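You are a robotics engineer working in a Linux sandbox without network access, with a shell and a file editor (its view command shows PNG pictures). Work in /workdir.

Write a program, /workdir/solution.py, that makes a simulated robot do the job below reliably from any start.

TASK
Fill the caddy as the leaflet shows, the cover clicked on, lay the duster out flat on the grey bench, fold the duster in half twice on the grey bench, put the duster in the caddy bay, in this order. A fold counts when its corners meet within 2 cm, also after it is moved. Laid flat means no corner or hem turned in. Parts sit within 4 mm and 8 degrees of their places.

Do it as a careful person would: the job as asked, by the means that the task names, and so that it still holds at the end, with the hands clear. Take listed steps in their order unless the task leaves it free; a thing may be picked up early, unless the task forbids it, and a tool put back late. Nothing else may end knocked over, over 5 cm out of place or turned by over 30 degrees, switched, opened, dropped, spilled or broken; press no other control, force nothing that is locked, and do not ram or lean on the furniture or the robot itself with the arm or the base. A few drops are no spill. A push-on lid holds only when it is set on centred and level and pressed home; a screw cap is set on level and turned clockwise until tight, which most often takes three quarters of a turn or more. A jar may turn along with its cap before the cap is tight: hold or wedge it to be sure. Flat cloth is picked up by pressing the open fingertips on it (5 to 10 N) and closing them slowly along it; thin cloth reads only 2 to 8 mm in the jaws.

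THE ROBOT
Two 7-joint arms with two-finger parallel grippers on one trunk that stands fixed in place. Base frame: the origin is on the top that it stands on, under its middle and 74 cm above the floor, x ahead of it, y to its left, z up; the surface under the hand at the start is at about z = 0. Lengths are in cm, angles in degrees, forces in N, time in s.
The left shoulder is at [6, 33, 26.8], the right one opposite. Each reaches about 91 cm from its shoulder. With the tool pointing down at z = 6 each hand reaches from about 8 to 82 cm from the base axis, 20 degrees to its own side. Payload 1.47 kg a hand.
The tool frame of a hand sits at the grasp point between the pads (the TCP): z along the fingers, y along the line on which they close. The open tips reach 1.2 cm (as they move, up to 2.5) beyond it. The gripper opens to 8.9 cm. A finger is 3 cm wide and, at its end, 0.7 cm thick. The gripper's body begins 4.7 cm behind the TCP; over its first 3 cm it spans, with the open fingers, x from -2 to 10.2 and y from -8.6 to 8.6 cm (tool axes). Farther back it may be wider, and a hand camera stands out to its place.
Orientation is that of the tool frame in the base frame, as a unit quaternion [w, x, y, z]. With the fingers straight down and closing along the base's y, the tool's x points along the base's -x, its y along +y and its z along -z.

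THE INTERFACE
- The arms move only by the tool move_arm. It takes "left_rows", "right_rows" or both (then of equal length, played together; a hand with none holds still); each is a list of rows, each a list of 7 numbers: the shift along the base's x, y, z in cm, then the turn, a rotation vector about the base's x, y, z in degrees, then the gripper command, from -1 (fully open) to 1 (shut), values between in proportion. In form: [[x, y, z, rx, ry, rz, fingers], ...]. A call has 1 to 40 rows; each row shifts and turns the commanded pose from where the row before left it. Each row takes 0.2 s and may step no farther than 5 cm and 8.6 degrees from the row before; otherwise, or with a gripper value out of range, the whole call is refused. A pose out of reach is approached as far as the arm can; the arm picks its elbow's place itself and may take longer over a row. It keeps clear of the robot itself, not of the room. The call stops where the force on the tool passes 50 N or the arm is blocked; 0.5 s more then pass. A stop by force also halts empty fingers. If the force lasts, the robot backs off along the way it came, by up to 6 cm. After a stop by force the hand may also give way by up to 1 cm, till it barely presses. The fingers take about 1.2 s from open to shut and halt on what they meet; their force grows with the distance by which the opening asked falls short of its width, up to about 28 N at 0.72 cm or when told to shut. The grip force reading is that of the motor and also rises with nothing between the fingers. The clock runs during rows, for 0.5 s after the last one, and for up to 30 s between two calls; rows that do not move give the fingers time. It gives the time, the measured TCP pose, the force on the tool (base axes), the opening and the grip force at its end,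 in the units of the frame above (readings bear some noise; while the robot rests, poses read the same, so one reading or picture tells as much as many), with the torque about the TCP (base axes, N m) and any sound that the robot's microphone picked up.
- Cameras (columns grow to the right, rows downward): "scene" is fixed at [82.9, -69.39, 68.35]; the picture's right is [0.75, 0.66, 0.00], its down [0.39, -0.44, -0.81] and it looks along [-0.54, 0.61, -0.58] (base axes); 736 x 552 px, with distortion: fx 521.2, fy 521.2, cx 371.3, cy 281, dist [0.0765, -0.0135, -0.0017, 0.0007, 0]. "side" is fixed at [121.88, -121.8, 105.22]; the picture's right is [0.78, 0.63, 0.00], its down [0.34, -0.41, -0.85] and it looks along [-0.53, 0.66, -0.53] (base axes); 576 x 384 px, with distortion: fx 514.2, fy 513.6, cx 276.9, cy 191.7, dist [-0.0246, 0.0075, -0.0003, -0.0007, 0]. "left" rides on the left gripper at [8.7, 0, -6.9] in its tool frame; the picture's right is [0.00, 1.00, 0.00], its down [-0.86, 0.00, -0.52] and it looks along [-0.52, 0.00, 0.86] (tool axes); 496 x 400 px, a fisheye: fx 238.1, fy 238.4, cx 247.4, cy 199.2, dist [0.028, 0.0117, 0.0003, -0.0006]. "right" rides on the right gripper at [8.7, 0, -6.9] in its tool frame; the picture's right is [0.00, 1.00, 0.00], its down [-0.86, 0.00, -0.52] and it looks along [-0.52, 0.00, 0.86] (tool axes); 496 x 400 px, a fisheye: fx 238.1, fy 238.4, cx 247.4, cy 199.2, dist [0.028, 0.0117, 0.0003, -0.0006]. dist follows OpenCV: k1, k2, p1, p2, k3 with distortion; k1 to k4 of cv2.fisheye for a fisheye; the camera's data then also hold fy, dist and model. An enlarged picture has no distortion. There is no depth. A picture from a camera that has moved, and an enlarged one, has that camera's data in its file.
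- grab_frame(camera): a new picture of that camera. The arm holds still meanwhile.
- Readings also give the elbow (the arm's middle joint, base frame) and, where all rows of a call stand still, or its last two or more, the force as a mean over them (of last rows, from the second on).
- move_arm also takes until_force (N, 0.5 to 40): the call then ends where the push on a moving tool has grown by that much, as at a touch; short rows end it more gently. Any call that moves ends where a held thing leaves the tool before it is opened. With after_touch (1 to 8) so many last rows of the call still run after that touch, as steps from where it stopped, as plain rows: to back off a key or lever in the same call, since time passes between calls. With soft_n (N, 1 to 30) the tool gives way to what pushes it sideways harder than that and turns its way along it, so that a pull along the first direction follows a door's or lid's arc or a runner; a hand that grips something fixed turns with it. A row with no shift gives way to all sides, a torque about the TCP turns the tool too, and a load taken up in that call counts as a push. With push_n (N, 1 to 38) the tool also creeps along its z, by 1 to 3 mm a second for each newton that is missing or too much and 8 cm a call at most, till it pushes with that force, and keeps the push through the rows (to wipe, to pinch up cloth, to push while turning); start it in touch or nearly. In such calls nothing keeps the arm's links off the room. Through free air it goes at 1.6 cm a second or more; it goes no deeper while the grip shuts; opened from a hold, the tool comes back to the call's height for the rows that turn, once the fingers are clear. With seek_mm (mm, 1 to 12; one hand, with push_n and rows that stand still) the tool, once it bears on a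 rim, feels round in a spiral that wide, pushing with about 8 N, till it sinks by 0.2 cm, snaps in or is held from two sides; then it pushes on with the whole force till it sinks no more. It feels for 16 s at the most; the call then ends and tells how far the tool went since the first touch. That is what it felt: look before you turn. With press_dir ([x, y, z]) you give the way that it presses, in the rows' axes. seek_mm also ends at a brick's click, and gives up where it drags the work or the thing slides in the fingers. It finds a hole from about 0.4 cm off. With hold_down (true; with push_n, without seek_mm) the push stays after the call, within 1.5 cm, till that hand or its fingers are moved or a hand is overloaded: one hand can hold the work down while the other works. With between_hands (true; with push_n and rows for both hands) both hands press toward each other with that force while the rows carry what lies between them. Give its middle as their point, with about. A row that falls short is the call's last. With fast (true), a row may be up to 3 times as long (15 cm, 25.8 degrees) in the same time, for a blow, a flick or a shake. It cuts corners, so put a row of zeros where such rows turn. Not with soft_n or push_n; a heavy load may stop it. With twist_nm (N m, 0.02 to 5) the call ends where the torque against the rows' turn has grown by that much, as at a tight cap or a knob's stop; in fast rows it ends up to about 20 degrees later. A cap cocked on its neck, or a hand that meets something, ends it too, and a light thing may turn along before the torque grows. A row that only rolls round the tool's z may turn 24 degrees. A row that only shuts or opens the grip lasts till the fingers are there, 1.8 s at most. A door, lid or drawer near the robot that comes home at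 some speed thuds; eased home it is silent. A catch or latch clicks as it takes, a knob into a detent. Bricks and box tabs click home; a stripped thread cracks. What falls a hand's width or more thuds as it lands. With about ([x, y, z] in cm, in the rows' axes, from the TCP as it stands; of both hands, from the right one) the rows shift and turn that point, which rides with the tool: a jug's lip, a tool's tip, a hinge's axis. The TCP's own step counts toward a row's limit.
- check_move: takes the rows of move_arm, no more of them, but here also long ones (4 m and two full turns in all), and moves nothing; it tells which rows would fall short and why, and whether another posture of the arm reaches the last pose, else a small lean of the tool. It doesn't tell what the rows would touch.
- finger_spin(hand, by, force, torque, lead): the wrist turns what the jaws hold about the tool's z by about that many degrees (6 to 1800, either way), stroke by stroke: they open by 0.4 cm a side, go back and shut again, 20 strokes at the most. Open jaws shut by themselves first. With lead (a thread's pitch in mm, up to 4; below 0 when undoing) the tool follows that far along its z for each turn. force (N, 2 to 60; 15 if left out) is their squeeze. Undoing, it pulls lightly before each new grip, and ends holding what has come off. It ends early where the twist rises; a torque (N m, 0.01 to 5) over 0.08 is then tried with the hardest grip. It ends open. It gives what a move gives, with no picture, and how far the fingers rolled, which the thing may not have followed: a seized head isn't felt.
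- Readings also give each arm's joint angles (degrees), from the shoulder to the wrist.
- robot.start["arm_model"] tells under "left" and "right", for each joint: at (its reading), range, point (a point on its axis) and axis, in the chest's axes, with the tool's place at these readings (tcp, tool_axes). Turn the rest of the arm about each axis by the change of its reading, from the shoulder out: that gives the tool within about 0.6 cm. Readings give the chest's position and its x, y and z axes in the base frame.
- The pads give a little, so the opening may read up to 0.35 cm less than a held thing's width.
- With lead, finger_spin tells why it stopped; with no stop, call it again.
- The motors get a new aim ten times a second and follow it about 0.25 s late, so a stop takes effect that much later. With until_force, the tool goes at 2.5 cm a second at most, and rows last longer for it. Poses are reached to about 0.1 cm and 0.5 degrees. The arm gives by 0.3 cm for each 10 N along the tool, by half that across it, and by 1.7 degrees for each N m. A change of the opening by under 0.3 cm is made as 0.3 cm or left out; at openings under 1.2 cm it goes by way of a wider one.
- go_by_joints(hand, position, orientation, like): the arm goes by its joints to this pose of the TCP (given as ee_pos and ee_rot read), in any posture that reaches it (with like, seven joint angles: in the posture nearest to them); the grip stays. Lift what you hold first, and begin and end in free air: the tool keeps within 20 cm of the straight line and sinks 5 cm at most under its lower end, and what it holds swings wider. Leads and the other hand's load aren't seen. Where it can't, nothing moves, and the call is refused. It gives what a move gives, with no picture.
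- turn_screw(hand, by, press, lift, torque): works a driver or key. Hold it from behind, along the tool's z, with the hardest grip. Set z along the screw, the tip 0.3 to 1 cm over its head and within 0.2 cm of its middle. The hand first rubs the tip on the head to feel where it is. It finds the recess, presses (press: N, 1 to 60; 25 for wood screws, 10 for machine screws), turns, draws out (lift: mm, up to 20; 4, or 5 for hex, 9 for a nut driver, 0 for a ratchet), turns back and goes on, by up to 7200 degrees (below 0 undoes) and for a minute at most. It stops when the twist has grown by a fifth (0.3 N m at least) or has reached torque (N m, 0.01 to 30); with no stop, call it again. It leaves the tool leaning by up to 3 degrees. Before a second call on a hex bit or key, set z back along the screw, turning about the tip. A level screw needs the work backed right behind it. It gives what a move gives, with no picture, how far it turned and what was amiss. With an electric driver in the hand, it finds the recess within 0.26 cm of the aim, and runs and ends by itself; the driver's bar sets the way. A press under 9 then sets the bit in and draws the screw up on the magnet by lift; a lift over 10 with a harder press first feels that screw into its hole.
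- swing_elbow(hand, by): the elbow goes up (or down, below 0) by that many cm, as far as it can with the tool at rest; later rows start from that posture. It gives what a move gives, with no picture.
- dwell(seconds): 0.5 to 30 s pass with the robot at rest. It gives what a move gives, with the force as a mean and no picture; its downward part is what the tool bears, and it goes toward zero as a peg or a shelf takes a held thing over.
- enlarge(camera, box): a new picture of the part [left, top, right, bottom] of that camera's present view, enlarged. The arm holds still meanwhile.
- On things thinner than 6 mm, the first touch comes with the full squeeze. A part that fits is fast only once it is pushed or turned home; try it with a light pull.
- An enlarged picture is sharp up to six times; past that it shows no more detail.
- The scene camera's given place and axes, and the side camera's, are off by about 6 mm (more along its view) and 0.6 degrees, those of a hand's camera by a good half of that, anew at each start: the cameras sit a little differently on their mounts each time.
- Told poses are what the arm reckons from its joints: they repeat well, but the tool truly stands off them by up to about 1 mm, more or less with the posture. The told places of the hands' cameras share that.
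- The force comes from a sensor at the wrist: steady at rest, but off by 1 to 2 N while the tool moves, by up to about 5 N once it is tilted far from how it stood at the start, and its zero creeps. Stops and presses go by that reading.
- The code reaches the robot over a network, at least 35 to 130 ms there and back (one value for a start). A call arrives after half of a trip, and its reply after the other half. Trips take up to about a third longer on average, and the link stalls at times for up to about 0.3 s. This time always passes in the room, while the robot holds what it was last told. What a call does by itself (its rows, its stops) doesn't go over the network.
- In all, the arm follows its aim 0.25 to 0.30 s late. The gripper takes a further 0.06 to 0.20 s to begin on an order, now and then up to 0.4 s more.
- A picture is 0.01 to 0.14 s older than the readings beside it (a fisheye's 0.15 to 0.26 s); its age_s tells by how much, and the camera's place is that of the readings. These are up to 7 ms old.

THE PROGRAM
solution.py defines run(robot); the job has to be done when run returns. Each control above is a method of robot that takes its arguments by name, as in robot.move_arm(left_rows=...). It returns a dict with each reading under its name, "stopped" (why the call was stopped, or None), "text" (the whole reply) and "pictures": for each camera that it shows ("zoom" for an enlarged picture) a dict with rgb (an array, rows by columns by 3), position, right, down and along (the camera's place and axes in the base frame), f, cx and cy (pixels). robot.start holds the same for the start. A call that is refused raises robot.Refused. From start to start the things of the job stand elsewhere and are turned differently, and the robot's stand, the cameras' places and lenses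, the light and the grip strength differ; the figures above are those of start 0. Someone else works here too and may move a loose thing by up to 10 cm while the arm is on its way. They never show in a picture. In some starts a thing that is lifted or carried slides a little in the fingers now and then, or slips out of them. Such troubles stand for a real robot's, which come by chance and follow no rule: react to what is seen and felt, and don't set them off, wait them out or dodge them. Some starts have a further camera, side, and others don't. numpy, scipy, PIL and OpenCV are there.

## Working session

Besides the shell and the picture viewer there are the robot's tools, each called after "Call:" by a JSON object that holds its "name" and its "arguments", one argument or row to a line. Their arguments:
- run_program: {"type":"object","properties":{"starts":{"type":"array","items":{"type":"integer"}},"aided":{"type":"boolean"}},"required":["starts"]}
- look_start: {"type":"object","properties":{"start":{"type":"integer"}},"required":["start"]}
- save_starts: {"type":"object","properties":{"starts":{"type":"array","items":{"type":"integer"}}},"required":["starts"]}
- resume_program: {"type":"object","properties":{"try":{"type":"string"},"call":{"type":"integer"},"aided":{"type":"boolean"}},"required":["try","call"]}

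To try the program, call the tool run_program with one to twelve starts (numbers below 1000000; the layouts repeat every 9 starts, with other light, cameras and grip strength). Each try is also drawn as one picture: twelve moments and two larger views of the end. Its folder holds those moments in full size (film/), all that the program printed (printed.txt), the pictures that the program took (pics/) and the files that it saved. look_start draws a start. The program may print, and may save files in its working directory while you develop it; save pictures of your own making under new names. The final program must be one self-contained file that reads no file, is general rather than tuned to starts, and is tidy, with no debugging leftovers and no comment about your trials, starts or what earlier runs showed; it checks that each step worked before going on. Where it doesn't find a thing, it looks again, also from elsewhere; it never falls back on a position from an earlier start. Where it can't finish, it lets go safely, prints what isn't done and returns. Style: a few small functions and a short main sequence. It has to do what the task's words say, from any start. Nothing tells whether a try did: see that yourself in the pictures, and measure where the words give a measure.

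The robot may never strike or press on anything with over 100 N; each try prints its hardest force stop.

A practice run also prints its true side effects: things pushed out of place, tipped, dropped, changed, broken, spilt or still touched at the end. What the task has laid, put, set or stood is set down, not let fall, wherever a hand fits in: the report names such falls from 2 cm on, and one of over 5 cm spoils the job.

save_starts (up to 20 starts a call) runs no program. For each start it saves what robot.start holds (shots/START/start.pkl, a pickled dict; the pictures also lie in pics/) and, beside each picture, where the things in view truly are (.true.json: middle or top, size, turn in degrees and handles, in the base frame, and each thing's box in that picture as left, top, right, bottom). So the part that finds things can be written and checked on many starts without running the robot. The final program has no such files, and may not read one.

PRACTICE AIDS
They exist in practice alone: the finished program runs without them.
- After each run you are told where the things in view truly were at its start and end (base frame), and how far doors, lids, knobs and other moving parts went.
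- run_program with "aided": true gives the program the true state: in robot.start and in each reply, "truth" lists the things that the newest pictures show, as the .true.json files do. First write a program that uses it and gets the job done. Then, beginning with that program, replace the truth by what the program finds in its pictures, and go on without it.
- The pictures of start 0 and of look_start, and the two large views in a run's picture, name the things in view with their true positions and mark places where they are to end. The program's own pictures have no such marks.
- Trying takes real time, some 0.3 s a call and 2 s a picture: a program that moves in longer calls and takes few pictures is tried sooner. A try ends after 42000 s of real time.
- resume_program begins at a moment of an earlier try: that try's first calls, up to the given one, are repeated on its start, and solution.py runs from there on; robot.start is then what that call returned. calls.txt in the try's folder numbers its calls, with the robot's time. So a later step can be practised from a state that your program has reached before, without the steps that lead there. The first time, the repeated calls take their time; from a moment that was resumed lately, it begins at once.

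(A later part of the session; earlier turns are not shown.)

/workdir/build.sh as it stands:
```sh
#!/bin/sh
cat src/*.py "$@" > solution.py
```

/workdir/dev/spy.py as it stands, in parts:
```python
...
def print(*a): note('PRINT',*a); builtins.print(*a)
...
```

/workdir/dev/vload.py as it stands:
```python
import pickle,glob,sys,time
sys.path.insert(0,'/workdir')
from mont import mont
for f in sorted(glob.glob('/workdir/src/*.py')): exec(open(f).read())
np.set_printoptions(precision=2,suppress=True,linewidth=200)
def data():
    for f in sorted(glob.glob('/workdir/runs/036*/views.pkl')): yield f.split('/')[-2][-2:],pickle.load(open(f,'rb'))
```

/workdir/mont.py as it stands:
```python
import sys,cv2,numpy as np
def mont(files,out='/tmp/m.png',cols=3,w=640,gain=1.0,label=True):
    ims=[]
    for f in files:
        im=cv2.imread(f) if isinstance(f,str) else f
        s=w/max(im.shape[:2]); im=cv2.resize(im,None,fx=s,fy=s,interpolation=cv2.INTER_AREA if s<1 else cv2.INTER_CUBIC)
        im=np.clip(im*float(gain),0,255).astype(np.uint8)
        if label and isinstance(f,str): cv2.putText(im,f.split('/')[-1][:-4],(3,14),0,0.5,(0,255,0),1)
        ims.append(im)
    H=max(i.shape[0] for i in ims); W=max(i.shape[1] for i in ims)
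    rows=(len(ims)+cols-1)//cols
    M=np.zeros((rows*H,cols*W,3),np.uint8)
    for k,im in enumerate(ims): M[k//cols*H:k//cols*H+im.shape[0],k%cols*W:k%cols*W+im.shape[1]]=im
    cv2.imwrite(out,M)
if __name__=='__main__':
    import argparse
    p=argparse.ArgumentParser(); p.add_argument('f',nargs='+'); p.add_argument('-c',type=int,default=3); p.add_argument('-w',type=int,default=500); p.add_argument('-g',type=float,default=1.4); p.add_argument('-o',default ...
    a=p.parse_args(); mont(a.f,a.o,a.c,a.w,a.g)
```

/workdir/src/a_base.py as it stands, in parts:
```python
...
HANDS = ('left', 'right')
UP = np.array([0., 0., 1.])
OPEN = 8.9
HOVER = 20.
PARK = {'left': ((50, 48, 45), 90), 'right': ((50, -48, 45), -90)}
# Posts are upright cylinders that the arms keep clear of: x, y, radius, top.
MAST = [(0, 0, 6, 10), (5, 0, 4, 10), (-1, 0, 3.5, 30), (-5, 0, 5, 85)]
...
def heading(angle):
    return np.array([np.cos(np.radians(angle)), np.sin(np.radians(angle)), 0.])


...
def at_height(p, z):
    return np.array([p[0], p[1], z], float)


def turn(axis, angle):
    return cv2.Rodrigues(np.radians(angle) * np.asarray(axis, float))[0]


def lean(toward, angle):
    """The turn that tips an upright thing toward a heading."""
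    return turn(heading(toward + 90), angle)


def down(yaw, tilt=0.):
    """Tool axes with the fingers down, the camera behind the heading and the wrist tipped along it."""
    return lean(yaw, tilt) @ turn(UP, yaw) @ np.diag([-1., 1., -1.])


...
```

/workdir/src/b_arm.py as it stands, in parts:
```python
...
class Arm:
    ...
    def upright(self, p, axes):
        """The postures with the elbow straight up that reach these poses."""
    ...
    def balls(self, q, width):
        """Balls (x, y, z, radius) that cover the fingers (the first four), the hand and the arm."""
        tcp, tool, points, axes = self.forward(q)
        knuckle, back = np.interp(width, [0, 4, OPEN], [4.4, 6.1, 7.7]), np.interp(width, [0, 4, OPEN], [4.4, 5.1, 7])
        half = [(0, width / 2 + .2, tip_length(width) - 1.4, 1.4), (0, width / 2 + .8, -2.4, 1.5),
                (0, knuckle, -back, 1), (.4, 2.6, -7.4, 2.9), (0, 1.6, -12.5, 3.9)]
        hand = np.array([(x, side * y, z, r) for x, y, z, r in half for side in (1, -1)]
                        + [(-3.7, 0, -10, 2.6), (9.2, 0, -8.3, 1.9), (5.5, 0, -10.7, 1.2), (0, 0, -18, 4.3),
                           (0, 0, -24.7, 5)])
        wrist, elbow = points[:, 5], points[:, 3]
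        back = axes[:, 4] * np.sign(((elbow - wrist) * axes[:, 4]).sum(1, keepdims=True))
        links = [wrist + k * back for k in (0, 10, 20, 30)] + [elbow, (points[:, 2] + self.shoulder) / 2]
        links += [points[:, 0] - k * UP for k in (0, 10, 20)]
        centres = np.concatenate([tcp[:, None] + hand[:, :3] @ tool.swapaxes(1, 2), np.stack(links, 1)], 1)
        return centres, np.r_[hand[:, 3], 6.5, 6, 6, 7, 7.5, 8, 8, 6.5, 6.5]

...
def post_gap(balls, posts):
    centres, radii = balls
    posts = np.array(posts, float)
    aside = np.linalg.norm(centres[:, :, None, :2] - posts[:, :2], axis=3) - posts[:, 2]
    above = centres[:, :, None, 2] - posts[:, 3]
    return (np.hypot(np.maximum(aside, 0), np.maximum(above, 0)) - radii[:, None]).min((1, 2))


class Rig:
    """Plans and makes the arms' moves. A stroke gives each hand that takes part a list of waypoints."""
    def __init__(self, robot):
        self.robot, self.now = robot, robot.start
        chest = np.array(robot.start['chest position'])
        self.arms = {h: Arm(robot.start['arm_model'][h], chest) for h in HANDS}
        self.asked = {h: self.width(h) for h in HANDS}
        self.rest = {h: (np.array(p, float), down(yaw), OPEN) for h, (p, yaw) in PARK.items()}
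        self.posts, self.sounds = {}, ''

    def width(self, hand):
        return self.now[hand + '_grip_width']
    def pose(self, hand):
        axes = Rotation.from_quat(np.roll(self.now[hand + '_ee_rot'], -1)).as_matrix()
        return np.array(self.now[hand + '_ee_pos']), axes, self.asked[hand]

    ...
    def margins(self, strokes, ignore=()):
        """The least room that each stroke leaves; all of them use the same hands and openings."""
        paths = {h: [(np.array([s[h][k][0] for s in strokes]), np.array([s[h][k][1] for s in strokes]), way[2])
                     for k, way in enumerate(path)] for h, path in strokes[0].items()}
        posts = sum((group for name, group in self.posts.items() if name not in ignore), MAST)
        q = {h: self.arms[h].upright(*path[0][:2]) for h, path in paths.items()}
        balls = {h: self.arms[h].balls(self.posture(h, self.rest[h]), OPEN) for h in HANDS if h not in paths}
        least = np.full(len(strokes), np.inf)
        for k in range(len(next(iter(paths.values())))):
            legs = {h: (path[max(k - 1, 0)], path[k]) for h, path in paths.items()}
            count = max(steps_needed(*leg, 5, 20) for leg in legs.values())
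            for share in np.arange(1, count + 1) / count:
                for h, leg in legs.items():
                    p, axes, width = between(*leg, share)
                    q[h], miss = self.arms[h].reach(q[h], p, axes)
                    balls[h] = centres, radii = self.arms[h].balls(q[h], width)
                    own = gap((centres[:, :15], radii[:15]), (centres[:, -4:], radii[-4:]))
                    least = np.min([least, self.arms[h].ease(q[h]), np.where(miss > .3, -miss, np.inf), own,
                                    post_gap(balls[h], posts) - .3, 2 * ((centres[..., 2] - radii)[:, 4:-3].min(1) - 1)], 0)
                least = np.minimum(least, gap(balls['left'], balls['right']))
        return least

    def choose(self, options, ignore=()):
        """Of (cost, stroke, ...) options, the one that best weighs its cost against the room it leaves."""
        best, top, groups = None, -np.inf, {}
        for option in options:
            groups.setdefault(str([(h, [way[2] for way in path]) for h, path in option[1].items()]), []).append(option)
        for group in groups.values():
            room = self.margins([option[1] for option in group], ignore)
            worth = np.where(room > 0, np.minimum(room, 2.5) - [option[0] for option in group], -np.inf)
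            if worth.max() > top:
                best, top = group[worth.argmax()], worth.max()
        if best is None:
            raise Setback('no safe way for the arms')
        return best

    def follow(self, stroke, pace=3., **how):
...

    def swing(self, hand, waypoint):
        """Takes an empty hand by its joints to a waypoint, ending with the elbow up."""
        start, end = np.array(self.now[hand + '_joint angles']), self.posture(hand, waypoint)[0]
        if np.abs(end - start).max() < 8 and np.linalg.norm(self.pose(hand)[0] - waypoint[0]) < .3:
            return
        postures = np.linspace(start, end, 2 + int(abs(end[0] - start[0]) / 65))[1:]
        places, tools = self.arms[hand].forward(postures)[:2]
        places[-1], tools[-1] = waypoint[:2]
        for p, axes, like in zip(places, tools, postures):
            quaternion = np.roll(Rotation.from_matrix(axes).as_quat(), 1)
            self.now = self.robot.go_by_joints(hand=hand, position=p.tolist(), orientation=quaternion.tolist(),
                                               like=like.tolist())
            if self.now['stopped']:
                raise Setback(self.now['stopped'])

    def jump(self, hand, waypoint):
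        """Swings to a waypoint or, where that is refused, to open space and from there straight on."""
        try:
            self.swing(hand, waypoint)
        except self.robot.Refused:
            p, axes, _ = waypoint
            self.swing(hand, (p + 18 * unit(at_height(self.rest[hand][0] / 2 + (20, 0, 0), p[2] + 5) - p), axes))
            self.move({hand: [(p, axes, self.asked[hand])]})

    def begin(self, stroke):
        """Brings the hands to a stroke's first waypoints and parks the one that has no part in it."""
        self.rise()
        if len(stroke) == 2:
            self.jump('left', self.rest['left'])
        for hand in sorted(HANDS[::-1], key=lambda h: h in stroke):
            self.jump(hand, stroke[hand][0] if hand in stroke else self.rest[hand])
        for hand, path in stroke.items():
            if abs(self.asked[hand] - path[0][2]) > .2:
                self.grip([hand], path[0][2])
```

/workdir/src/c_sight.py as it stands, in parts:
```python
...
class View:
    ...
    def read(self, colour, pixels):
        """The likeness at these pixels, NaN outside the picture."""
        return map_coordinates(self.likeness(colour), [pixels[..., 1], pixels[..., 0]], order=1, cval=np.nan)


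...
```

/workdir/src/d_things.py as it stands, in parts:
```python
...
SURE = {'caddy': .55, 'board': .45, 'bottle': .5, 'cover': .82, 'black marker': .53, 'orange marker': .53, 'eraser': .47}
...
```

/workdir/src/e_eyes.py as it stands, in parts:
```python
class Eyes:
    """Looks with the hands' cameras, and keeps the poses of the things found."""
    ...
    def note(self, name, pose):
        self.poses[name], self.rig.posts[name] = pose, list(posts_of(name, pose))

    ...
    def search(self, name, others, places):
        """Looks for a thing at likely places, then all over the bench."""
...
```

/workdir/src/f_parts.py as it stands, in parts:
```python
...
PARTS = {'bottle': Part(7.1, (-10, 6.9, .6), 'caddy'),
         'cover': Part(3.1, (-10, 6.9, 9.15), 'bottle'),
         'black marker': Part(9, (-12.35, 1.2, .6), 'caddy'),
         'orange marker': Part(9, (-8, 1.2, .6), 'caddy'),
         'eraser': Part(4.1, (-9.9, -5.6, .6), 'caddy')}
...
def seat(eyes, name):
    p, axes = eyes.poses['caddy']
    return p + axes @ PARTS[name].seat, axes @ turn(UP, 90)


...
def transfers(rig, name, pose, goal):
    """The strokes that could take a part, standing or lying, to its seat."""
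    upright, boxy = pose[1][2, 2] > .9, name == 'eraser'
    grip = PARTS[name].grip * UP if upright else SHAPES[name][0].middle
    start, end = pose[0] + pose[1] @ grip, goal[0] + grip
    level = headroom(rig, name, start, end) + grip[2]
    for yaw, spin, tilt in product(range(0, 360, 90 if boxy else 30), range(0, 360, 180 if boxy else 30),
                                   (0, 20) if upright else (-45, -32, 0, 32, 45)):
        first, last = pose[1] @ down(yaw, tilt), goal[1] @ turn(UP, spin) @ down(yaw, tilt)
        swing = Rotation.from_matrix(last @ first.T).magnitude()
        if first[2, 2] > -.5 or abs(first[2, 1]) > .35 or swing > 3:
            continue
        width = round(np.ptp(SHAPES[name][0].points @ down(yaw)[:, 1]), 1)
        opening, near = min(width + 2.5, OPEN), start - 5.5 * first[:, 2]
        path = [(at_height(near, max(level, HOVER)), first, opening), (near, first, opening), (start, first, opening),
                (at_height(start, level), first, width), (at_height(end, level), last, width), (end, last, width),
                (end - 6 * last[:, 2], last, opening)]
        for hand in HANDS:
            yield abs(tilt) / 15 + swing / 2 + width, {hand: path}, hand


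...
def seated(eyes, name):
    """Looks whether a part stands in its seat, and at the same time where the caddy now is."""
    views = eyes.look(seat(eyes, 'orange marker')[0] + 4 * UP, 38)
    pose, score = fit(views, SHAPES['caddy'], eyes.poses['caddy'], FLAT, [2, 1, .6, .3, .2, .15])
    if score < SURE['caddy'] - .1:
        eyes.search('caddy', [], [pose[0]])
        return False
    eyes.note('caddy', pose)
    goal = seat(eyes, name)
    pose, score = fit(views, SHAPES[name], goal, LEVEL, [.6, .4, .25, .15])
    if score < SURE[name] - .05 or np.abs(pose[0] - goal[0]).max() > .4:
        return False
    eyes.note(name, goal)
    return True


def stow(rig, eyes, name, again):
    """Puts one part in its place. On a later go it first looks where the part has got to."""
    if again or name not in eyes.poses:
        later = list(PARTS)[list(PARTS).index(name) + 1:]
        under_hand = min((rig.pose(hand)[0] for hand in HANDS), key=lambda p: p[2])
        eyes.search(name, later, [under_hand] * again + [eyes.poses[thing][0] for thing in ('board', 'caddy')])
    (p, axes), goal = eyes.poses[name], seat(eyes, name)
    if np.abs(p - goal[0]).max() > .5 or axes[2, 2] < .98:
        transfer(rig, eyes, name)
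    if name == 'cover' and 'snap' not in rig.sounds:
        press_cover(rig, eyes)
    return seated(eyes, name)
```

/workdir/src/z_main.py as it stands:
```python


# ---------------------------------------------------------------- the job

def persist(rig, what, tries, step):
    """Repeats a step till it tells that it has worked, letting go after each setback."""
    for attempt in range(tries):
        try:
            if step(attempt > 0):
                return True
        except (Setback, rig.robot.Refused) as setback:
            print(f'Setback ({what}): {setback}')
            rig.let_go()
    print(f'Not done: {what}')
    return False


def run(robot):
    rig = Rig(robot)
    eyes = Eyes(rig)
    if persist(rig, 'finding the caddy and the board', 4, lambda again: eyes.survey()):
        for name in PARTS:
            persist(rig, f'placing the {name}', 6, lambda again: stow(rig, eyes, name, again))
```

```bash
cd /workdir && cut -c1-260 runs/037_start27/log.txt; echo; cut -c1-330 runs/037_start29/log.txt | grep -v find | sed -n 1,30p
```

```text
[26 #16] find caddy [37.75 35.04  0.  ] yaw 90 up 1.00 0.56
[26 #16] find board [ 36.61 -30.2   -0.  ] yaw 110 up 1.00 0.39
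[65 #34] fit 6 ['caddy'] [-0.14  0.    0.  ] 0.80
[82 #42] find board [ 36.4 -30.1   0. ] yaw 110 up 1.00 0.67
[93 #48] find bottle [ 33.49 -36.52   1.03] yaw -129 up 1.00 0.73
[93 #48] find cover [ 43.24 -34.     0.97] yaw 33 up 1.00 0.98
[93 #48] find black marker [ 29.35 -25.25   1.31] yaw 1 up 1.00 0.76
[93 #48] find orange marker [ 31.27 -30.43   1.37] yaw -101 up 1.00 0.75
[93 #48] find eraser [ 39.77 -24.61   0.98] yaw -70 up 1.00 0.70
[93 #48] chose 5.11 ['right'] room [2.04]
[103 #52] fit 1 ['bottle'] [0.01 0.07 0.  ] 0.83
[104 #54] fit 1 ['bottle'] [-0.09  0.11 -0.  ] 0.75
[104 #55]   move_arm {'until_force': 6} r [ 33.42 -36.51   8.2 ] F[-0.1 -0.1 -0.2] w6.21 
[116 #59] fit 1 ['caddy'] [0.09 0.2  0.  ] 0.62
[116 #60]   move_arm {'until_force': 4} r [30.55 25.19  7.93] F[-0.2 -0.4  0.2] w3.65 stopped in row 39 (right hand): the force on the tool change
[138 #71] fit 2 ['caddy'] [-0.11  0.06  0.  ] 0.71
[138 #71] fit 2 ['bottle'] [ 0.05 -0.    0.03] 0.65
[138 #71] chose 2.93 ['right'] room [4.72]
[147 #75] fit 1 ['cover'] [-0.04  0.02  0.  ] 0.89
[149 #77] fit 1 ['cover'] [ 0.03 -0.01  0.  ] 0.79
[149 #78]   move_arm {'until_force': 6} r [ 43.2  -34.03   4.06] F[ 0.1 -0.1  0.2] w5.36 
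[159 #82] fit 1 ['caddy'] [ 0.3  -0.12 -0.  ] 0.68
[159 #83]   move_arm {'until_force': 4} r [30.57 25.13 13.58] F[ 0.1 -0.5  0.8] w2.85 stopped in row 13 (right hand): the force on the tool change
[163 #84]   move_arm {'until_force': 6} r [30.56 25.13 13.57] F[ 0.2 -0.5  0.6] w2.85 stopped in row 3 (right hand): the force on the tool changed
[164 #85]   move_arm {'push_n': 10, 'seek_mm': 5, 'press_dir': [0, 0, -1]} r [30.7  25.16 12.42] F[ 0.  -0.4  1.2] w2.8 stopped in row 3 (right hand): it sank and bears again, or i the right tool went since the first touch: [0.08, 0.01, -1.13]
[167 #86]   move_arm {'push_n': 14, 'soft_n': 2, 'press_dir': [0, 0, -1]} r [30.74 25.17 12.38] F[ 0.1 -1.7 13. ] w2.85 
[169 #87]   move_arm {'push_n': 20, 'soft_n': 2, 'press_dir': [0, 0, -1]} r [30.74 25.13 12.3 ] F[-0.6 -2.1 19.6] w2.85  heard: snap
[188 #96] fit 2 ['caddy'] [ 0.16 -0.06 -0.  ] 0.66
[188 #96] fit 2 ['cover'] [ 0.1  -0.01 -0.1 ] 0.83
[188 #96] chose 1.42 ['left'] room [1.76]
[192 #99] fit 1 ['black marker'] [-0.18 -0.07  0.  ] 0.73
[193 #101] fit 1 ['black marker'] [-0.22 -0.04  0.  ] 0.78
[193 #102]   move_arm {'until_force': 6} l [ 29.35 -25.23  10.29] F[-0.4  0.   0. ] w3.87 
[203 #106] fit 1 ['caddy'] [-0.01  0.31  0.  ] 0.67
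[203 #107]   move_arm {'until_force': 4} l [36.26 22.75 12.69] F[-0.7  0.  -0.1] w1.36 stopped in row 16 (left hand): the force on the tool changed
[207 #108]   move_arm {'until_force': 6} l [36.2  22.73  9.56] F[-0.5 -0.1  0.5] w1.36 stopped in row 11 (left hand): the force on the tool changed
[231 #121] fit 2 ['caddy'] [-0.08  0.01 -0.  ] 0.64
[231 #121] fit 2 ['black marker'] [ 0.01  0.01 -0.12] 0.70
[231 #121] chose 2.83 ['left'] room [1.24]
[239 #125] fit 1 ['orange marker'] [-0.12  0.09  0.  ] 0.84
[240 #127] fit 1 ['orange marker'] [-0.05  0.13  0.  ] 0.84
[240 #128]   move_arm {'until_force': 6} l [ 31.14 -30.43  10.25] F[ 0.3  0.7 -1. ] w3.87 
[251 #132] fit 1 ['caddy'] [-0.02  0.24  0.  ] 0.65
[251 #133]   move_arm {'until_force': 4} l [36.19 26.99 12.63] F[ 0.4  0.5 -0.9] w1.36 stopped in row 30 (left hand): the force on the tool changed
[258 #134]   move_arm {'until_force': 6} l [36.25 27.07  9.49] F[0.  0.2 0.2] w1.36 stopped in row 11 (left hand): the force on the tool changed
[271 #142] fit 2 ['caddy'] [-0.01 -0.01 -0.  ] 0.68
[271 #142] fit 2 ['orange marker'] [-0.02 -0.13  0.08] 0.91
[271 #142] chose 4.20 ['right'] room [1.21]
[282 #146] fit 1 ['eraser'] [-0.14  0.01 -0.  ] 0.74
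[284 #148] fit 1 ['eraser'] [-0.12 -0.   -0.  ] 0.74
[284 #149]   move_arm {'until_force': 6} r [ 39.76 -24.6    5.06] F[ 0.2 -0.2  0. ] w6.08 
[293 #153] fit 1 ['caddy'] [-0.05  0.43  0.  ] 0.50
[293 #154]   move_arm {'until_force': 4} r [43.02 25.02  5.74] F[ 0.1 -0.2 -0.5] w3.6 stopped in row 21 (right hand): the force on the tool change
[298 #155]   move_arm {'until_force': 6} r [42.95 25.05  5.76] F[ 0.1 -0.2 -0.4] w3.6 stopped in row 3 (right hand): the force on the tool changed
[299 #156]   move_arm {'push_n': 10, 'seek_mm': 5, 'press_dir': [0, 0, -1]} r [42.77 24.58  4.77] F[ 3.5 -2.   7.9] w3.6  the right tool went since the first touch: [-0.26, -0.51, -0.01]
[333 #165] fit 2 ['caddy'] [-0.08 -0.29 -0.  ] 0.65
[333 #165] fit 2 ['eraser'] [ 0.02 -0.28  0.38] 0.70
[333 #165] END real 392

[62 #32] fit 6 ['caddy'] [ 0.1   0.21 -0.  ] 0.76
[89 #46] chose 3.71 ['left'] room [0.19]
[93 #48] REFUSED go_by_joints {'hand': 'left', 'position': [6.7, -17.0, 22.0], 'orientation': [-0.0, 0.8, 0.6, -0.0], 'like': [89.2, 6.1, 0.0, 111.0, -0.0, 62.9, 162.9]} it found no way there; nothing moved
[99 #50]   move_arm {} l [  9.87 -13.54  22.44] F[0.2 0.  0. ] w8.89  left hand out of reach, approached as far as the arm can: row 5 (row 5: the arm would meet the other arm; short by 1.7 cm and 0.0 degrees)
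[100 #50] PRINT Setback (placing the bottle): out of reach
[102 #52] REFUSED go_by_joints {'hand': 'left', 'position': [17.5, -17.9, 30.9], 'orientation': [-0.0, 1.0, -0.3, -0.1], 'like': [74.0, 15.0, 0.0, 83.8, 6.9, 88.4, 43.4]} it found no way there; nothing moved
[105 #54]   move_arm {} l [ 18.24 -16.86  31.08] F[-0.2 -0.3  0. ] w8.89  left hand out of reach, approached as far as the arm can: row 7 (row 7: the arm would meet the other arm; short by 1.4 cm and 0.0 degrees)
[107 #55] REFUSED go_by_joints {'hand': 'right', 'position': [50.0, -48.0, 45.0], 'orientation': [0.0, 0.7, 0.7, 0.0], 'like': [-18.8, 2.7, 0.0, 76.8, 0.0, 100.5, -108.8]} it found no way there; nothing moved
[118 #62] chose 3.71 ['left'] room [0.18]
[123 #64] REFUSED go_by_joints {'hand': 'left', 'position': [6.7, -17.0, 21.8], 'orientation': [0.0, 0.8, 0.6, 0.0], 'like': [89.2, 6.1, 0.0, 111.3, -0.0, 62.6, 163.2]} it found no way there; nothing moved
[127 #66]   move_arm {} l [  9.88 -13.48  22.17] F[ 0.3 -0.1  0. ] w8.89  left hand out of reach, approached as far as the arm can: row 5 (row 5: the arm would meet the other arm; short by 1.7 cm and 0.0 degrees)
[128 #66] PRINT Setback (placing the bottle): out of reach
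[138 #72] chose 3.71 ['left'] room [0.24]
[142 #74] REFUSED go_by_joints {'hand': 'left', 'position': [6.8, -17.0, 22.1], 'orientation': [-0.0, 0.8, 0.6, -0.0], 'like': [89.1, 6.1, 0.0, 110.8, -0.0, 63.1, 165.6]} it found no way there; nothing moved
[149 #76]   move_arm {} l [ 10.   -13.52  22.46] F[0.2 0.  0.1] w8.89  left hand out of reach, approached as far as the arm can: row 5 (row 5: the arm would meet the other arm; short by 1.7 cm and 0.0 degrees)
[150 #76] PRINT Setback (placing the bottle): out of reach
[151 #78] REFUSED go_by_joints {'hand': 'left', 'position': [17.6, -17.9, 30.9], 'orientation': [-0.0, 1.0, -0.3, -0.1], 'like': [73.9, 15.0, 0.0, 83.8, 6.9, 88.5, 43.3]} it found no way there; nothing moved
[155 #80]   move_arm {} l [ 18.22 -16.98  31.01] F[ 0.1 -0.4  0.4] w8.89  left hand out of reach, approached as far as the arm can: row 6 (row 6: the arm would meet the other arm; short by 1.1 cm and 0.0 degrees)
[157 #81] REFUSED go_by_joints {'hand': 'right', 'position': [50.0, -48.0, 45.0], 'orientation': [0.0, 0.7, 0.7, 0.0], 'like': [-18.8, 2.7, 0.0, 76.8, 0.0, 100.5, -108.8]} it found no way there; nothing moved
[171 #88] chose 3.73 ['left'] room [0.2]
[175 #90] REFUSED go_by_joints {'hand': 'left', 'position': [6.7, -17.0, 22.0], 'orientation': [-0.0, 0.8, 0.6, 0.0], 'like': [89.1, 6.1, 0.0, 111.0, -0.0, 62.9, 160.6]} it found no way there; nothing moved
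[181 #92]   move_arm {} l [  9.99 -13.52  22.41] F[0.1 0.1 0.1] w8.89  left hand out of reach, approached as far as the arm can: row 6 (row 6: the arm would meet the other arm; short by 2.3 cm and 0.0 degrees)
[183 #92] PRINT Setback (placing the bottle): out of reach
[183 #93] REFUSED go_by_joints {'hand': 'right', 'position': [50.0, -48.0, 45.0], 'orientation': [0.0, 0.7, 0.7, 0.0], 'like': [-18.8, 2.7, 0.0, 76.8, 0.0, 100.5, -108.8]} it found no way there; nothing moved
[188 #96] REFUSED go_by_joints {'hand': 'left', 'position': [17.6, -17.9, 30.9], 'orientation': [-0.0, 1.0, -0.3, -0.1], 'like': [73.9, 15.0, 0.0, 83.8, 6.9, 88.5, 43.3]} it found no way there; nothing moved
[191 #98]   move_arm {} l [ 18.14 -17.19  30.99] F[-0.3  0.2  0.2] w8.89  left hand out of reach, approached as far as the arm can: row 7 (row 7: the arm would meet the other arm; short by 1.0 cm and 0.0 degrees)
[193 #99] REFUSED go_by_joints {'hand': 'right', 'position': [50.0, -48.0, 45.0], 'orientation': [0.0, 0.7, 0.7, 0.0], 'like': [-18.8, 2.7, 0.0, 76.8, 0.0, 100.5, -108.8]} it found no way there; nothing moved
[204 #106] chose 3.73 ['left'] room [0.21]
[208 #108] REFUSED go_by_joints {'hand': 'left', 'position': [6.8, -17.0, 22.1], 'orientation': [0.0, 0.8, 0.6, -0.0], 'like': [89.1, 6.0, 0.0, 110.9, -0.0, 63.1, 160.2]} it found no way there; nothing moved
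[208 #109] REFUSED go_by_joints {'hand': 'left', 'position': [19.0, -3.9, 23.7], 'orientation': [0.0, 0.8, 0.6, -0.0], 'like': [70.6, -15.4, 0.0, 131.4, -0.0, 64.0, 141.6]} it found no way there; nothing moved
```

```bash
cd /workdir
cat > dev/p6.py <<'E'

import pickle,re
def run(robot):
    rig=Rig(robot); out=[]; L=open('log.txt','w')
    base=np.array([6,-33,0.])
    for yaw in range(0,360,45):
        try: rig.begin({'left':[(np.array([28,-5,28.]),down(yaw),6.)]})
        except Exception as e: print(yaw,e); continue
        p,A,_=rig.pose('left')
        for z,(tw,t),b in product((8,22),((0,0),(60,25),(60,45)),(40,75)):
            B=lean(b,t)@A; s=at_height(base+30*heading(b),z)
            rows=[[*(s-p),*Rotation.from_matrix(B@A.T).as_rotvec(degrees=True),-.35]]+[[*(-.6*heading(b)),0,0,0,-.35]]*36
            r=robot.check_move(left_rows=[list(map(float,x)) for x in rows])
            out.append(dict(yaw=yaw,z=z,t=t,b=b,B=B,s=s,text=r['text'],q=rig.now['left_joint angles'],qr=rig.now['right_joint angles']))
            print(yaw,z,t,b,r['text'][:400].replace('\n',' | '),file=L,flush=True)
    pickle.dump(out,open('probe.pkl','wb'))
E
./build.sh dev/p6.py
```

```text
(no output)
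```

Call:
{"name": "run_program", "arguments": {
  "starts": [2],
  "aided": true
}}

```text
start 2: the program ran to its end; ended at 36 s after 106 calls; force stops 0; side effects: none; picture: runs/038_start2/film.png
truly, at the start (base frame, cm): pump bottle middle [6.8, -17.0, 6.6], turned 52.0 degrees; slim black marker middle [14.2, -7.5, 6.9], turned 52.0 degrees; slim orange marker middle [10.8, -11.9, 6.9], turned 52.0 degrees; red eraser middle [20.2, -16.1, 2.5], turned 52.0 degrees; pump cover middle [14.0, -23.9, 2.6], turned 52.0 degrees; duster middle [28.4, 10.9, 2.0], its own corners [[37.9, 8.1, 0.3], [30.5, 1.3, 0.4], [17.4, 13.6, 0.3], [36.1, 20.4, 0.6]], 29% lying open; grey bench top [14.6, 18.0, 0.0], turned -135.0 degrees; caddy bay top [61.2, 29.3, 0.6], turned 45.0 degrees; cleaning caddy middle [58.4, 26.5, 2.0], turned 45.0 degrees; small parts board middle [13.8, -16.1, 1.9], turned 52.0 degrees
truly, at the end (base frame, cm): pump bottle middle [6.8, -17.0, 6.6], turned 52.0 degrees; slim black marker middle [14.2, -7.5, 6.9], turned 52.0 degrees; slim orange marker middle [10.8, -11.9, 6.9], turned 52.0 degrees; red eraser middle [20.2, -16.1, 2.5], turned 52.0 degrees; pump cover middle [14.0, -23.9, 2.6], turned 52.0 degrees; duster middle [28.4, 10.9, 2.0], its own corners [[37.9, 8.1, 0.3], [30.5, 1.3, 0.4], [17.4, 13.6, 0.3], [36.1, 20.4, 0.6]], 29% lying open; grey bench top [14.6, 18.0, 0.0], turned -135.0 degrees; caddy bay top [61.2, 29.3, 0.6], turned 45.0 degrees; small parts board middle [13.8, -16.1, 1.9], turned 52.0 degrees
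```

```bash
cd /workdir && head -3 runs/038*/log.txt
```

```text
0 8 0 40 left hand would fall short: row 25, 26, 27, 28, 29, 30, 31, 32, 33, 34, 35, 36, 37 (row 25: the arm would meet the other arm; short by 0.4 cm and 0.0 degrees; no clear posture reaches the last pose from here)
0 8 0 75 left hand would fall short: row 22, 23, 24, 25, 26, 27, 28, 29, 30, 31, 32, 33, 34, 35, 36, 37 (row 22: the arm would meet the other arm; short by 0.5 cm and 0.0 degrees; no clear posture reaches the last pose from here)
0 8 25 40 left hand would fall short: row 32, 33, 34, 35, 36, 37 (row 32: the arm would meet the robot's body; short by 0.8 cm and 0.0 degrees; no clear posture reaches the last pose from here)
```

```bash
cd /workdir && cat > /tmp/pr.py <<'E'
exec(open('/workdir/dev/vload.py').read())
import re
st=pickle.load(open('/workdir/shots/2/start.pkl','rb'))
class R: start=st
rig=Rig(R); O=pickle.load(open(glob.glob('/workdir/runs/038*/probe.pkl')[0],'rb'))
L,Rr=rig.arms['left'],rig.arms['right']
for o in O:
    m=re.search(r'\(row (\d+): (.*?); short by ([\d.]+)',o['text'])
    if not m: print(o['yaw'],o['z'],o['t'],o['b'],'ok'); continue
    k,why,sh=int(m[1]),m[2],float(m[3]); d=30-.6*(k-1)+sh
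    p=at_height(np.array([6,-33,0])+d*heading(o['b']),o['z'])
    q=L.upright(p[None],o['B'][None]); a,ra=L.balls(q,6); b,rb=Rr.balls(np.array([o['qr']]),OPEN)
    G=np.linalg.norm(a[0][:,None]-b[0][None],axis=2)-ra[:,None]-rb; i,j=np.unravel_index(G.argmin(),G.shape)
    print(o['yaw'],o['z'],o['t'],o['b'],'k',k,'d %.1f'%d,why[-22:],'gap %.1f'%G.min(),i,j,'post %.1f'%post_gap((a,ra),MAST)[0])
E
python /tmp/pr.py
```

```text
0 8 0 40 k 25 d 16.0 uld meet the other arm gap 2.3 11 22 post 6.0
0 8 0 75 k 22 d 17.9 uld meet the other arm gap 4.4 5 22 post 3.4
0 8 25 40 k 32 d 12.2  meet the robot's body gap 2.5 1 23 post 7.2
0 8 25 75 k 32 d 11.7  meet the robot's body gap 1.0 1 23 post -0.0
0 8 45 40 k 32 d 12.1  meet the robot's body gap 2.8 1 23 post 9.8
0 8 45 75 k 33 d 11.5 (1 is at the shoulder) gap 1.4 1 23 post 1.4
0 22 0 40 k 15 d 22.0 uld meet the other arm gap 6.5 11 21 post 9.7
0 22 0 75 k 16 d 21.5 uld meet the other arm gap 6.1 5 21 post 4.1
0 22 25 40 k 22 d 17.8 uld meet the other arm gap 7.1 1 21 post 11.6
0 22 25 75 k 21 d 18.8 uld meet the other arm gap 6.8 5 21 post 4.1
0 22 45 40 k 28 d 14.3 uld meet the other arm gap 3.8 1 21 post 12.2
0 22 45 75 k 23 d 17.5 uld meet the other arm gap 5.8 1 21 post 1.7
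45 8 0 40 k 22 d 17.7  meet the robot's body gap 0.2 11 22 post 6.8
45 8 0 75 k 22 d 17.9 uld meet the other arm gap 2.5 11 22 post 3.4
45 8 25 40 k 31 d 12.6 uld meet the other arm gap -0.1 11 22 post 7.3
45 8 25 75 k 34 d 11.0 uld meet the other arm gap 0.4 11 22 post 0.3
45 8 45 40 k 35 d 10.2  meet the robot's body gap 1.7 11 21 post 8.8
45 8 45 75 k 34 d 11.0  meet the robot's body gap 2.1 1 23 post 1.3
45 22 0 40 k 16 d 21.8 uld meet the other arm gap 3.2 11 21 post 9.6
45 22 0 75 k 18 d 20.6 uld meet the other arm gap 4.0 11 21 post 3.8
45 22 25 40 k 22 d 18.1 uld meet the other arm gap 5.0 11 21 post 11.8
45 22 25 75 k 24 d 16.5 uld meet the other arm gap 5.0 11 21 post 3.6
45 22 45 40 k 29 d 14.0 uld meet the other arm gap 4.9 11 20 post 12.0
45 22 45 75 k 26 d 15.7 uld meet the other arm gap 5.6 1 21 post 0.9
90 8 0 40 k 25 d 16.4 uld meet the other arm gap 4.2 13 21 post 6.2
90 8 0 75 k 22 d 17.9 uld meet the other arm gap 0.9 11 22 post 3.4
90 8 25 40 k 32 d 12.2  meet the robot's body gap 2.1 0 23 post 7.2
90 8 25 75 k 32 d 11.9 uld meet the other arm gap -0.3 11 22 post -0.1
90 8 45 40 k 32 d 11.9  meet the robot's body gap 2.3 0 23 post 9.7
90 8 45 75 k 31 d 12.3 uld meet the other arm gap 3.8 0 23 post 1.1
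90 22 0 40 k 20 d 19.1 uld meet the other arm gap 5.5 11 21 post 8.3
90 22 0 75 k 10 d 24.9 uld meet the other arm gap 6.7 11 21 post 4.9
90 22 25 40 k 25 d 16.4 uld meet the other arm gap 5.3 0 21 post 11.0
90 22 25 75 k 18 d 20.3 uld meet the other arm gap 7.3 11 21 post 4.6
90 22 45 40 k 27 d 14.8 uld meet the other arm gap 3.8 0 21 post 12.4
90 22 45 75 k 25 d 16.3 uld meet the other arm gap 6.8 0 21 post 1.2
135 8 0 40 k 25 d 16.0 uld meet the other arm gap 2.2 4 22 post 6.0
135 8 0 75 k 22 d 18.1 uld meet the other arm gap 5.5 4 22 post 3.4
135 8 25 40 k 31 d 12.8  meet the robot's body gap 1.7 4 22 post 7.4
135 8 25 75 k 33 d 11.3  meet the robot's body gap 0.9 0 23 post 0.2
135 8 45 40 k 32 d 12.1  meet the robot's body gap 1.9 0 23 post 9.8
135 8 45 75 k 34 d 10.9  meet the robot's body gap 1.1 0 23 post 1.3
135 22 0 40 k 23 d 17.6 uld meet the other arm gap 1.9 4 21 post 7.6
135 22 0 75 k 20 d 19.4 uld meet the other arm gap 5.0 4 21 post 3.4
135 22 25 40 k 27 d 14.9 uld meet the other arm gap 2.8 4 21 post 10.2
135 22 25 75 k 24 d 17.0 uld meet the other arm gap 5.5 0 21 post 3.7
135 22 45 40 k 29 d 13.7 uld meet the other arm gap 2.0 0 21 post 11.9
135 22 45 75 k 23 d 17.2 uld meet the other arm gap 5.8 0 21 post 1.5
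180 8 0 40 k 25 d 15.9 uld meet the other arm gap 3.7 13 21 post 6.0
180 8 0 75 k 20 d 19.0 uld meet the other arm gap 5.4 4 22 post 3.5
180 8 25 40 k 32 d 12.2  meet the robot's body gap 2.5 0 23 post 7.2
180 8 25 75 k 32 d 11.7 uld meet the other arm gap 1.0 0 23 post -0.0
180 8 45 40 k 32 d 12.1  meet the robot's body gap 2.8 0 23 post 9.8
180 8 45 75 k 33 d 11.1  meet the robot's body gap 1.1 0 23 post 1.4
180 22 0 40 k 22 d 18.0 uld meet the other arm gap 5.5 13 20 post 7.8
180 22 0 75 k 16 d 21.6 uld meet the other arm gap 6.2 4 21 post 4.2
180 22 25 40 k 29 d 14.0 uld meet the other arm gap 3.5 0 21 post 9.8
180 22 25 75 k 21 d 18.8 uld meet the other arm gap 6.8 4 21 post 4.1
180 22 45 40 k 34 d 11.0 uld meet the other arm gap 0.7 0 21 post 10.7
180 22 45 75 k 23 d 17.5 uld meet the other arm gap 5.8 0 21 post 1.7
225 8 0 40 k 25 d 16.0 uld meet the other arm gap 3.3 10 22 post 6.0
225 8 0 75 k 22 d 17.9 uld meet the other arm gap 5.6 13 21 post 3.4
225 8 25 40 k 36 d 9.8  meet the robot's body gap 1.8 10 22 post 6.0
225 8 25 75 k 34 d 11.0  meet the robot's body gap 1.9 0 23 post 0.3
225 8 45 40 k 35 d 10.1  meet the robot's body gap 2.1 1 23 post 8.7
225 8 45 75 k 34 d 10.9  meet the robot's body gap 2.0 0 23 post 1.3
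225 22 0 40 k 23 d 17.6 uld meet the other arm gap 4.3 10 21 post 7.6
225 22 0 75 k 20 d 19.3 uld meet the other arm gap 6.4 10 21 post 3.4
225 22 25 40 k 29 d 13.7 uld meet the other arm gap 5.1 10 21 post 9.6
225 22 25 75 k 26 d 15.5 uld meet the other arm gap 5.4 0 21 post 3.5
225 22 45 40 k 31 d 12.8 uld meet the other arm gap 4.1 1 21 post 11.5
225 22 45 75 k 26 d 15.6 uld meet the other arm gap 5.5 0 21 post 0.9
270 8 0 40 k 25 d 15.9 uld meet the other arm gap 3.6 13 21 post 6.0
270 8 0 75 k 22 d 17.9 uld meet the other arm gap 5.3 10 22 post 3.4
270 8 25 40 k 32 d 12.1  meet the robot's body gap 2.0 1 23 post 7.1
270 8 25 75 k 35 d 10.1 uld meet the other arm gap 1.7 1 23 post 0.7
270 8 45 40 k 32 d 11.8  meet the robot's body gap 2.2 1 23 post 9.6
270 8 45 75 k 36 d 9.5  meet the robot's body gap 1.2 1 23 post 0.9
270 22 0 40 k 20 d 19.1 uld meet the other arm gap 5.6 5 21 post 8.3
270 22 0 75 k 19 d 19.9 uld meet the other arm gap 6.6 10 21 post 3.6
270 22 25 40 k 25 d 16.4 uld meet the other arm gap 5.3 1 21 post 10.9
270 22 25 75 k 25 d 15.9 uld meet the other arm gap 6.6 1 21 post 3.5
270 22 45 40 k 27 d 14.7 uld meet the other arm gap 3.7 1 21 post 12.4
270 22 45 75 k 29 d 13.7 uld meet the other arm gap 4.4 1 21 post 0.4
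315 8 0 40 k 25 d 15.9 uld meet the other arm gap 2.2 5 22 post 6.0
315 8 0 75 k 22 d 17.9 uld meet the other arm gap 5.4 5 22 post 3.4
315 8 25 40 k 31 d 12.7  meet the robot's body gap 1.7 5 22 post 7.4
315 8 25 75 k 22 d 18.2 (1 is at the shoulder) gap 7.7 1 23 post -1.6
315 8 45 40 k 25 d 16.4 (1 is at the shoulder) gap 6.1 1 23 post 11.6
315 8 45 75 k 33 d 11.5 (1 is at the shoulder) gap 1.7 1 23 post 1.4
315 22 0 40 k 23 d 17.4 uld meet the other arm gap 1.8 5 21 post 7.5
315 22 0 75 k 20 d 19.4 uld meet the other arm gap 5.0 5 21 post 3.5
315 22 25 40 k 27 d 14.7 uld meet the other arm gap 2.6 5 21 post 10.1
315 22 25 75 k 24 d 17.0 uld meet the other arm gap 5.5 1 21 post 3.7
315 22 45 40 k 25 d 15.9 (1 is at the shoulder) gap 4.1 1 21 post 12.9
315 22 45 75 k 23 d 17.3 uld meet the other arm gap 5.9 1 21 post 1.6
```

```bash
cd /workdir && python - <<'E'
s=open('src/b_arm.py').read()
s=s.replace("""        links += [points[:, 0] - k * UP for k in (0, 10, 20)]
""","""        links += [points[:, 0] + k * axes[:, 1] for k in (-8, 8)] + [points[:, 0] - k * UP for k in (0, 10, 20)]
""")
s=s.replace("6.5, 6, 6, 7, 7.5, 8, 8, 6.5, 6.5]","6.5, 6, 6, 7, 7.5, 8, 7, 7, 9, 8.8, 9]")
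s=s.replace("(centres[:, -4:], radii[-4:]))","(centres[:, -6:], radii[-6:]))")
old=s[s.index("    def jump("):s.index("    def begin(")]
s=s.replace(old,'').replace("def swing(self","def jump(self")
old=s[s.index("        best, top, groups"):s.index("        if best is None:")]
s=s.replace(old,'''        best, top, groups = None, -np.inf, {}
        options = sorted(((cost + self.whim * self.chance.random(), *rest) for cost, *rest in options), key=lambda o: o[0])
        for k, option in enumerate(options):
            kind = str([(h, [way[2] for way in path]) for h, path in option[1].items()])
            groups.setdefault((k // 200, kind), []).append(option)
        for group in groups.values():
            if AMPLE - group[0][0] > top:
                room = self.margins([option[1] for option in group], ignore)
                worth = np.where(room > 0, np.minimum(room, AMPLE) - [option[0] for option in group], -np.inf)
                if worth.max() > top:
                    best, top = group[worth.argmax()], worth.max()
''')
s=s.replace("        self.posts, self.sounds = {}, ''\n","        self.posts, self.sounds = {}, ''\n        self.chance, self.whim = np.random.default_rng(0), 0\n")
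s=s.replace('''the one that best weighs its cost against the room it leaves."""''','''the one that best weighs its cost against the room it leaves.

        The whim blurs the costs, so that a retry goes about it in another way.
        """''')
open('src/b_arm.py','w').write(s)
s=open('src/a_base.py').read()
s=s.replace("HOVER = 20.\n","HOVER = 20.\nAMPLE = 2.5\n")
open('src/a_base.py','w').write(s)
s=open('src/f_parts.py').read()
s=s.replace("(0, 20) if upright else (-45, -32, 0, 32, 45)):","(-25, 0, 20, 35) if upright else (-45, -32, 0, 32, 45)):")
s=s.replace("path = [(at_height(near, max(level, HOVER)), first, opening), (near","path = [(start + first[:, 2] / first[2, 2] * (max(level, HOVER) - start[2]), first, opening),\n                (near")
s=s.replace("if score < SURE[name] - .05 or np.abs(pose[0] - goal[0]).max() > .4:","if score < .45 or np.abs(pose[0] - goal[0]).max() > .65:")
s=s.replace("if np.abs(p - goal[0]).max() > .5 or","if np.abs(p - goal[0]).max() > .65 or")
open('src/f_parts.py','w').write(s)
s=open('src/z_main.py').read()
s=s.replace("""    for attempt in range(tries):
        try:""","""    for attempt in range(tries):
        rig.whim = attempt
        try:""")
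open('src/z_main.py','w').write(s)
E
python /tmp/pr.py | awk '{for(i=1;i<=NF;i++) if($i=="gap") printf "%s ", $(i+1)} END{print ""}'
cat > /tmp/pl.py <<'E'
exec(open('/workdir/dev/vload.py').read())
import json
TR={'bottle':'pump bottle','cover':'pump cover','black marker':'slim black marker','orange marker':'slim orange marker','eraser':'red eraser','caddy':'cleaning caddy','board':'small parts board'}
def setup(s):
    st=pickle.load(open(f'/workdir/shots/{s}/start.pkl','rb'))
    class R: start=st
    rig=Rig(R); eyes=Eyes.__new__(Eyes); eyes.rig=rig; eyes.poses={}
    T={}
    for f in glob.glob(f'/workdir/shots/{s}/pics/*.true.json'):
        j=json.load(open(f)); j=j if isinstance(j,list) else j.get('things',j)
        T.update({x['name']:x for x in j})
    for k,n in TR.items(): t=T[n]; eyes.note(k,(at_height(t['centre'],t['foot_top_z'][0]),turn(UP,t['yaw'])))
    return rig,eyes,T
if __name__=='__main__':
  for s in range(9):
    rig,eyes,T=setup(s); out=[]
    for n in PARTS:
        t0=time.time(); ig=(n,'caddy',PARTS[n].onto)
        try:
            c,st,h=rig.choose(transfers(rig,n,eyes.poses[n],seat(eyes,n)),ig); A=st[h][2][1]
            out.append(f"{n[:3]} {h[0]} t{np.degrees(np.arccos(-A[2,2])):.0f} r{rig.margins([st],ig)[0]:.1f} {time.time()-t0:.1f}s |")
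        except Setback: out.append(n+' NONE')
        eyes.note(n,seat(eyes,n))
    print(s,*out)
E
python /tmp/pl.py
```

```text
-1.1 -1.3 -0.1 -1.5 0.3 -1.1 0.1 -0.8 1.2 0.1 1.1 -0.9 -2.1 -1.3 -2.4 -1.9 -0.4 -0.4 -0.4 -1.2 1.7 0.0 -0.1 -0.6 -0.7 -1.4 -0.4 -2.6 -0.2 -0.9 -0.8 0.1 -0.2 1.4 -1.3 0.9 -1.1 -1.1 -0.6 -1.6 -0.6 -1.4 -1.6 -1.2 -1.1 -1.0 -1.5 -0.6 -1.2 -0.2 0.0 -1.5 0.3 -1.4 0.5 -0.7 1.0 0.1 -0.4 -0.9 -1.1 -1.3 -0.6 -0.6 -0.4 -0.5 0.3 0.3 -0.5 -0.9 -1.0 -0.7 -1.2 -1.3 -0.5 -1.2 -0.3 -1.3 -0.8 0.3 -0.2 0.8 -1.3 -0.9 -1.2 -1.3 -0.7 5.0 3.6 -0.8 -1.7 -1.2 -1.3 -1.0 -0.0 -0.5 
0 bot r t25 r2.9 0.8s | cov r t0 r4.7 0.4s | bla l t0 r1.8 0.4s | ora l t0 r0.1 1.4s | era r t0 r1.2 0.2s |
1 bot r t35 r2.7 1.4s | cov r t0 r3.7 0.4s | bla l t0 r1.8 0.4s | ora l t20 r1.2 1.4s | era r t0 r1.2 0.2s |
2 bottle NONE cover NONE bla l t0 r2.4 0.3s | ora l t0 r1.2 0.7s | era l t0 r1.2 0.2s |
3 bot l t0 r0.4 1.1s | cover NONE bla l t0 r2.3 0.4s | ora l t0 r1.4 0.7s | era l t0 r1.1 0.2s |
4 bot r t20 r1.4 1.5s | cov r t0 r3.3 0.4s | bla l t0 r1.9 0.4s | ora l t0 r0.0 1.3s | era r t0 r1.2 0.2s |
5 bot r t20 r1.5 1.2s | cov r t0 r3.8 0.4s | bla l t0 r2.0 0.3s | ora l t0 r0.1 1.2s | era r t0 r1.2 0.2s |
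6 bot r t20 r1.4 1.3s | cov r t0 r3.8 0.4s | bla l t0 r2.0 0.3s | ora l t0 r0.1 1.3s | era r t0 r1.2 0.2s |
7 bot r t25 r2.9 0.7s | cov r t0 r4.4 0.4s | bla l t0 r1.8 0.3s | ora l t20 r1.2 1.3s | era r t0 r1.2 0.1s |
8 bot r t20 r1.5 1.2s | cov r t20 r2.8 0.6s | bla l t20 r1.6 0.8s | ora l t20 r1.2 1.2s | era l t0 r1.2 0.2s |
```

```bash
cd /workdir && cat > /tmp/pl2.py <<'E'
__name__='x'
exec(open('/tmp/pl.py').read())
for s,n in ((2,'bottle'),(2,'cover'),(3,'cover'),(0,'orange marker')):
    rig,eyes,T=setup(s)
    for m in list(PARTS)[:list(PARTS).index(n)]: eyes.note(m,seat(eyes,m))
    ig=(n,'caddy',PARTS[n].onto)
    for h in HANDS:
        O=[o for o in transfers(rig,n,eyes.poses[n],seat(eyes,n)) if o[2]==h]
        print(s,n,h,'single',[round(rig.margins([{h:o[1][h][k:k+1]} for o in O],ig).max(),1) for k in range(7)],'prefix',[round(rig.margins([{h:o[1][h][:k+1]} for o in O],ig).max(),1) for k in range(7)],'level',O[0][1][h][3][0][2])
E
python /tmp/pl2.py
```

```text
2 bottle left single [np.float64(5.0), np.float64(1.8), np.float64(0.3), np.float64(0.2), np.float64(6.8), np.float64(6.8), np.float64(6.8)] prefix [np.float64(5.0), np.float64(1.8), np.float64(-0.4), np.float64(-1.5), np.float64(-1.5), np.float64(-1.5), np.float64(-1.5)] level 22.15
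2 bottle right single [np.float64(1.7), np.float64(1.4), np.float64(0.5), np.float64(0.8), np.float64(1.7), np.float64(1.7), np.float64(1.7)] prefix [np.float64(1.7), np.float64(1.4), np.float64(0.4), np.float64(-0.7), np.float64(-0.7), np.float64(-0.7), np.float64(-0.7)] level 22.15
2 cover left single [np.float64(6.1), np.float64(1.8), np.float64(1.4), np.float64(-2.9), np.float64(6.8), np.float64(6.8), np.float64(6.8)] prefix [np.float64(6.1), np.float64(1.5), np.float64(1.0), np.float64(-2.9), np.float64(-2.9), np.float64(-2.9), np.float64(-2.9)] level 17.6
2 cover right single [np.float64(1.3), np.float64(1.3), np.float64(-0.0), np.float64(-0.6), np.float64(6.4), np.float64(6.5), np.float64(6.8)] prefix [np.float64(1.3), np.float64(1.0), np.float64(-0.0), np.float64(-0.8), np.float64(-0.8), np.float64(-0.8), np.float64(-0.8)] level 17.6
3 cover left single [np.float64(5.3), np.float64(0.8), np.float64(2.0), np.float64(-3.5), np.float64(6.8), np.float64(6.8), np.float64(6.8)] prefix [np.float64(5.3), np.float64(0.2), np.float64(0.2), np.float64(-3.6), np.float64(-3.6), np.float64(-3.6), np.float64(-3.6)] level 18.150000000000002
3 cover right single [np.float64(2.3), np.float64(0.7), np.float64(0.3), np.float64(-0.8), np.float64(6.4), np.float64(6.5), np.float64(6.8)] prefix [np.float64(2.3), np.float64(0.6), np.float64(0.2), np.float64(-1.0), np.float64(-1.0), np.float64(-1.0), np.float64(-1.0)] level 18.150000000000002
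0 orange marker left single [np.float64(6.8), np.float64(6.8), np.float64(4.0), np.float64(6.8), np.float64(6.8), np.float64(1.5), np.float64(4.5)] prefix [np.float64(6.8), np.float64(6.8), np.float64(4.0), np.float64(4.0), np.float64(4.0), np.float64(1.2), np.float64(1.2)] level 23.35
0 orange marker right single [np.float64(6.8), np.float64(6.5), np.float64(4.1), np.float64(3.9), np.float64(6.8), np.float64(1.4), np.float64(2.4)] prefix [np.float64(6.8), np.float64(6.5), np.float64(4.1), np.float64(3.9), np.float64(3.9), np.float64(0.5), np.float64(0.5)] level 23.35
```

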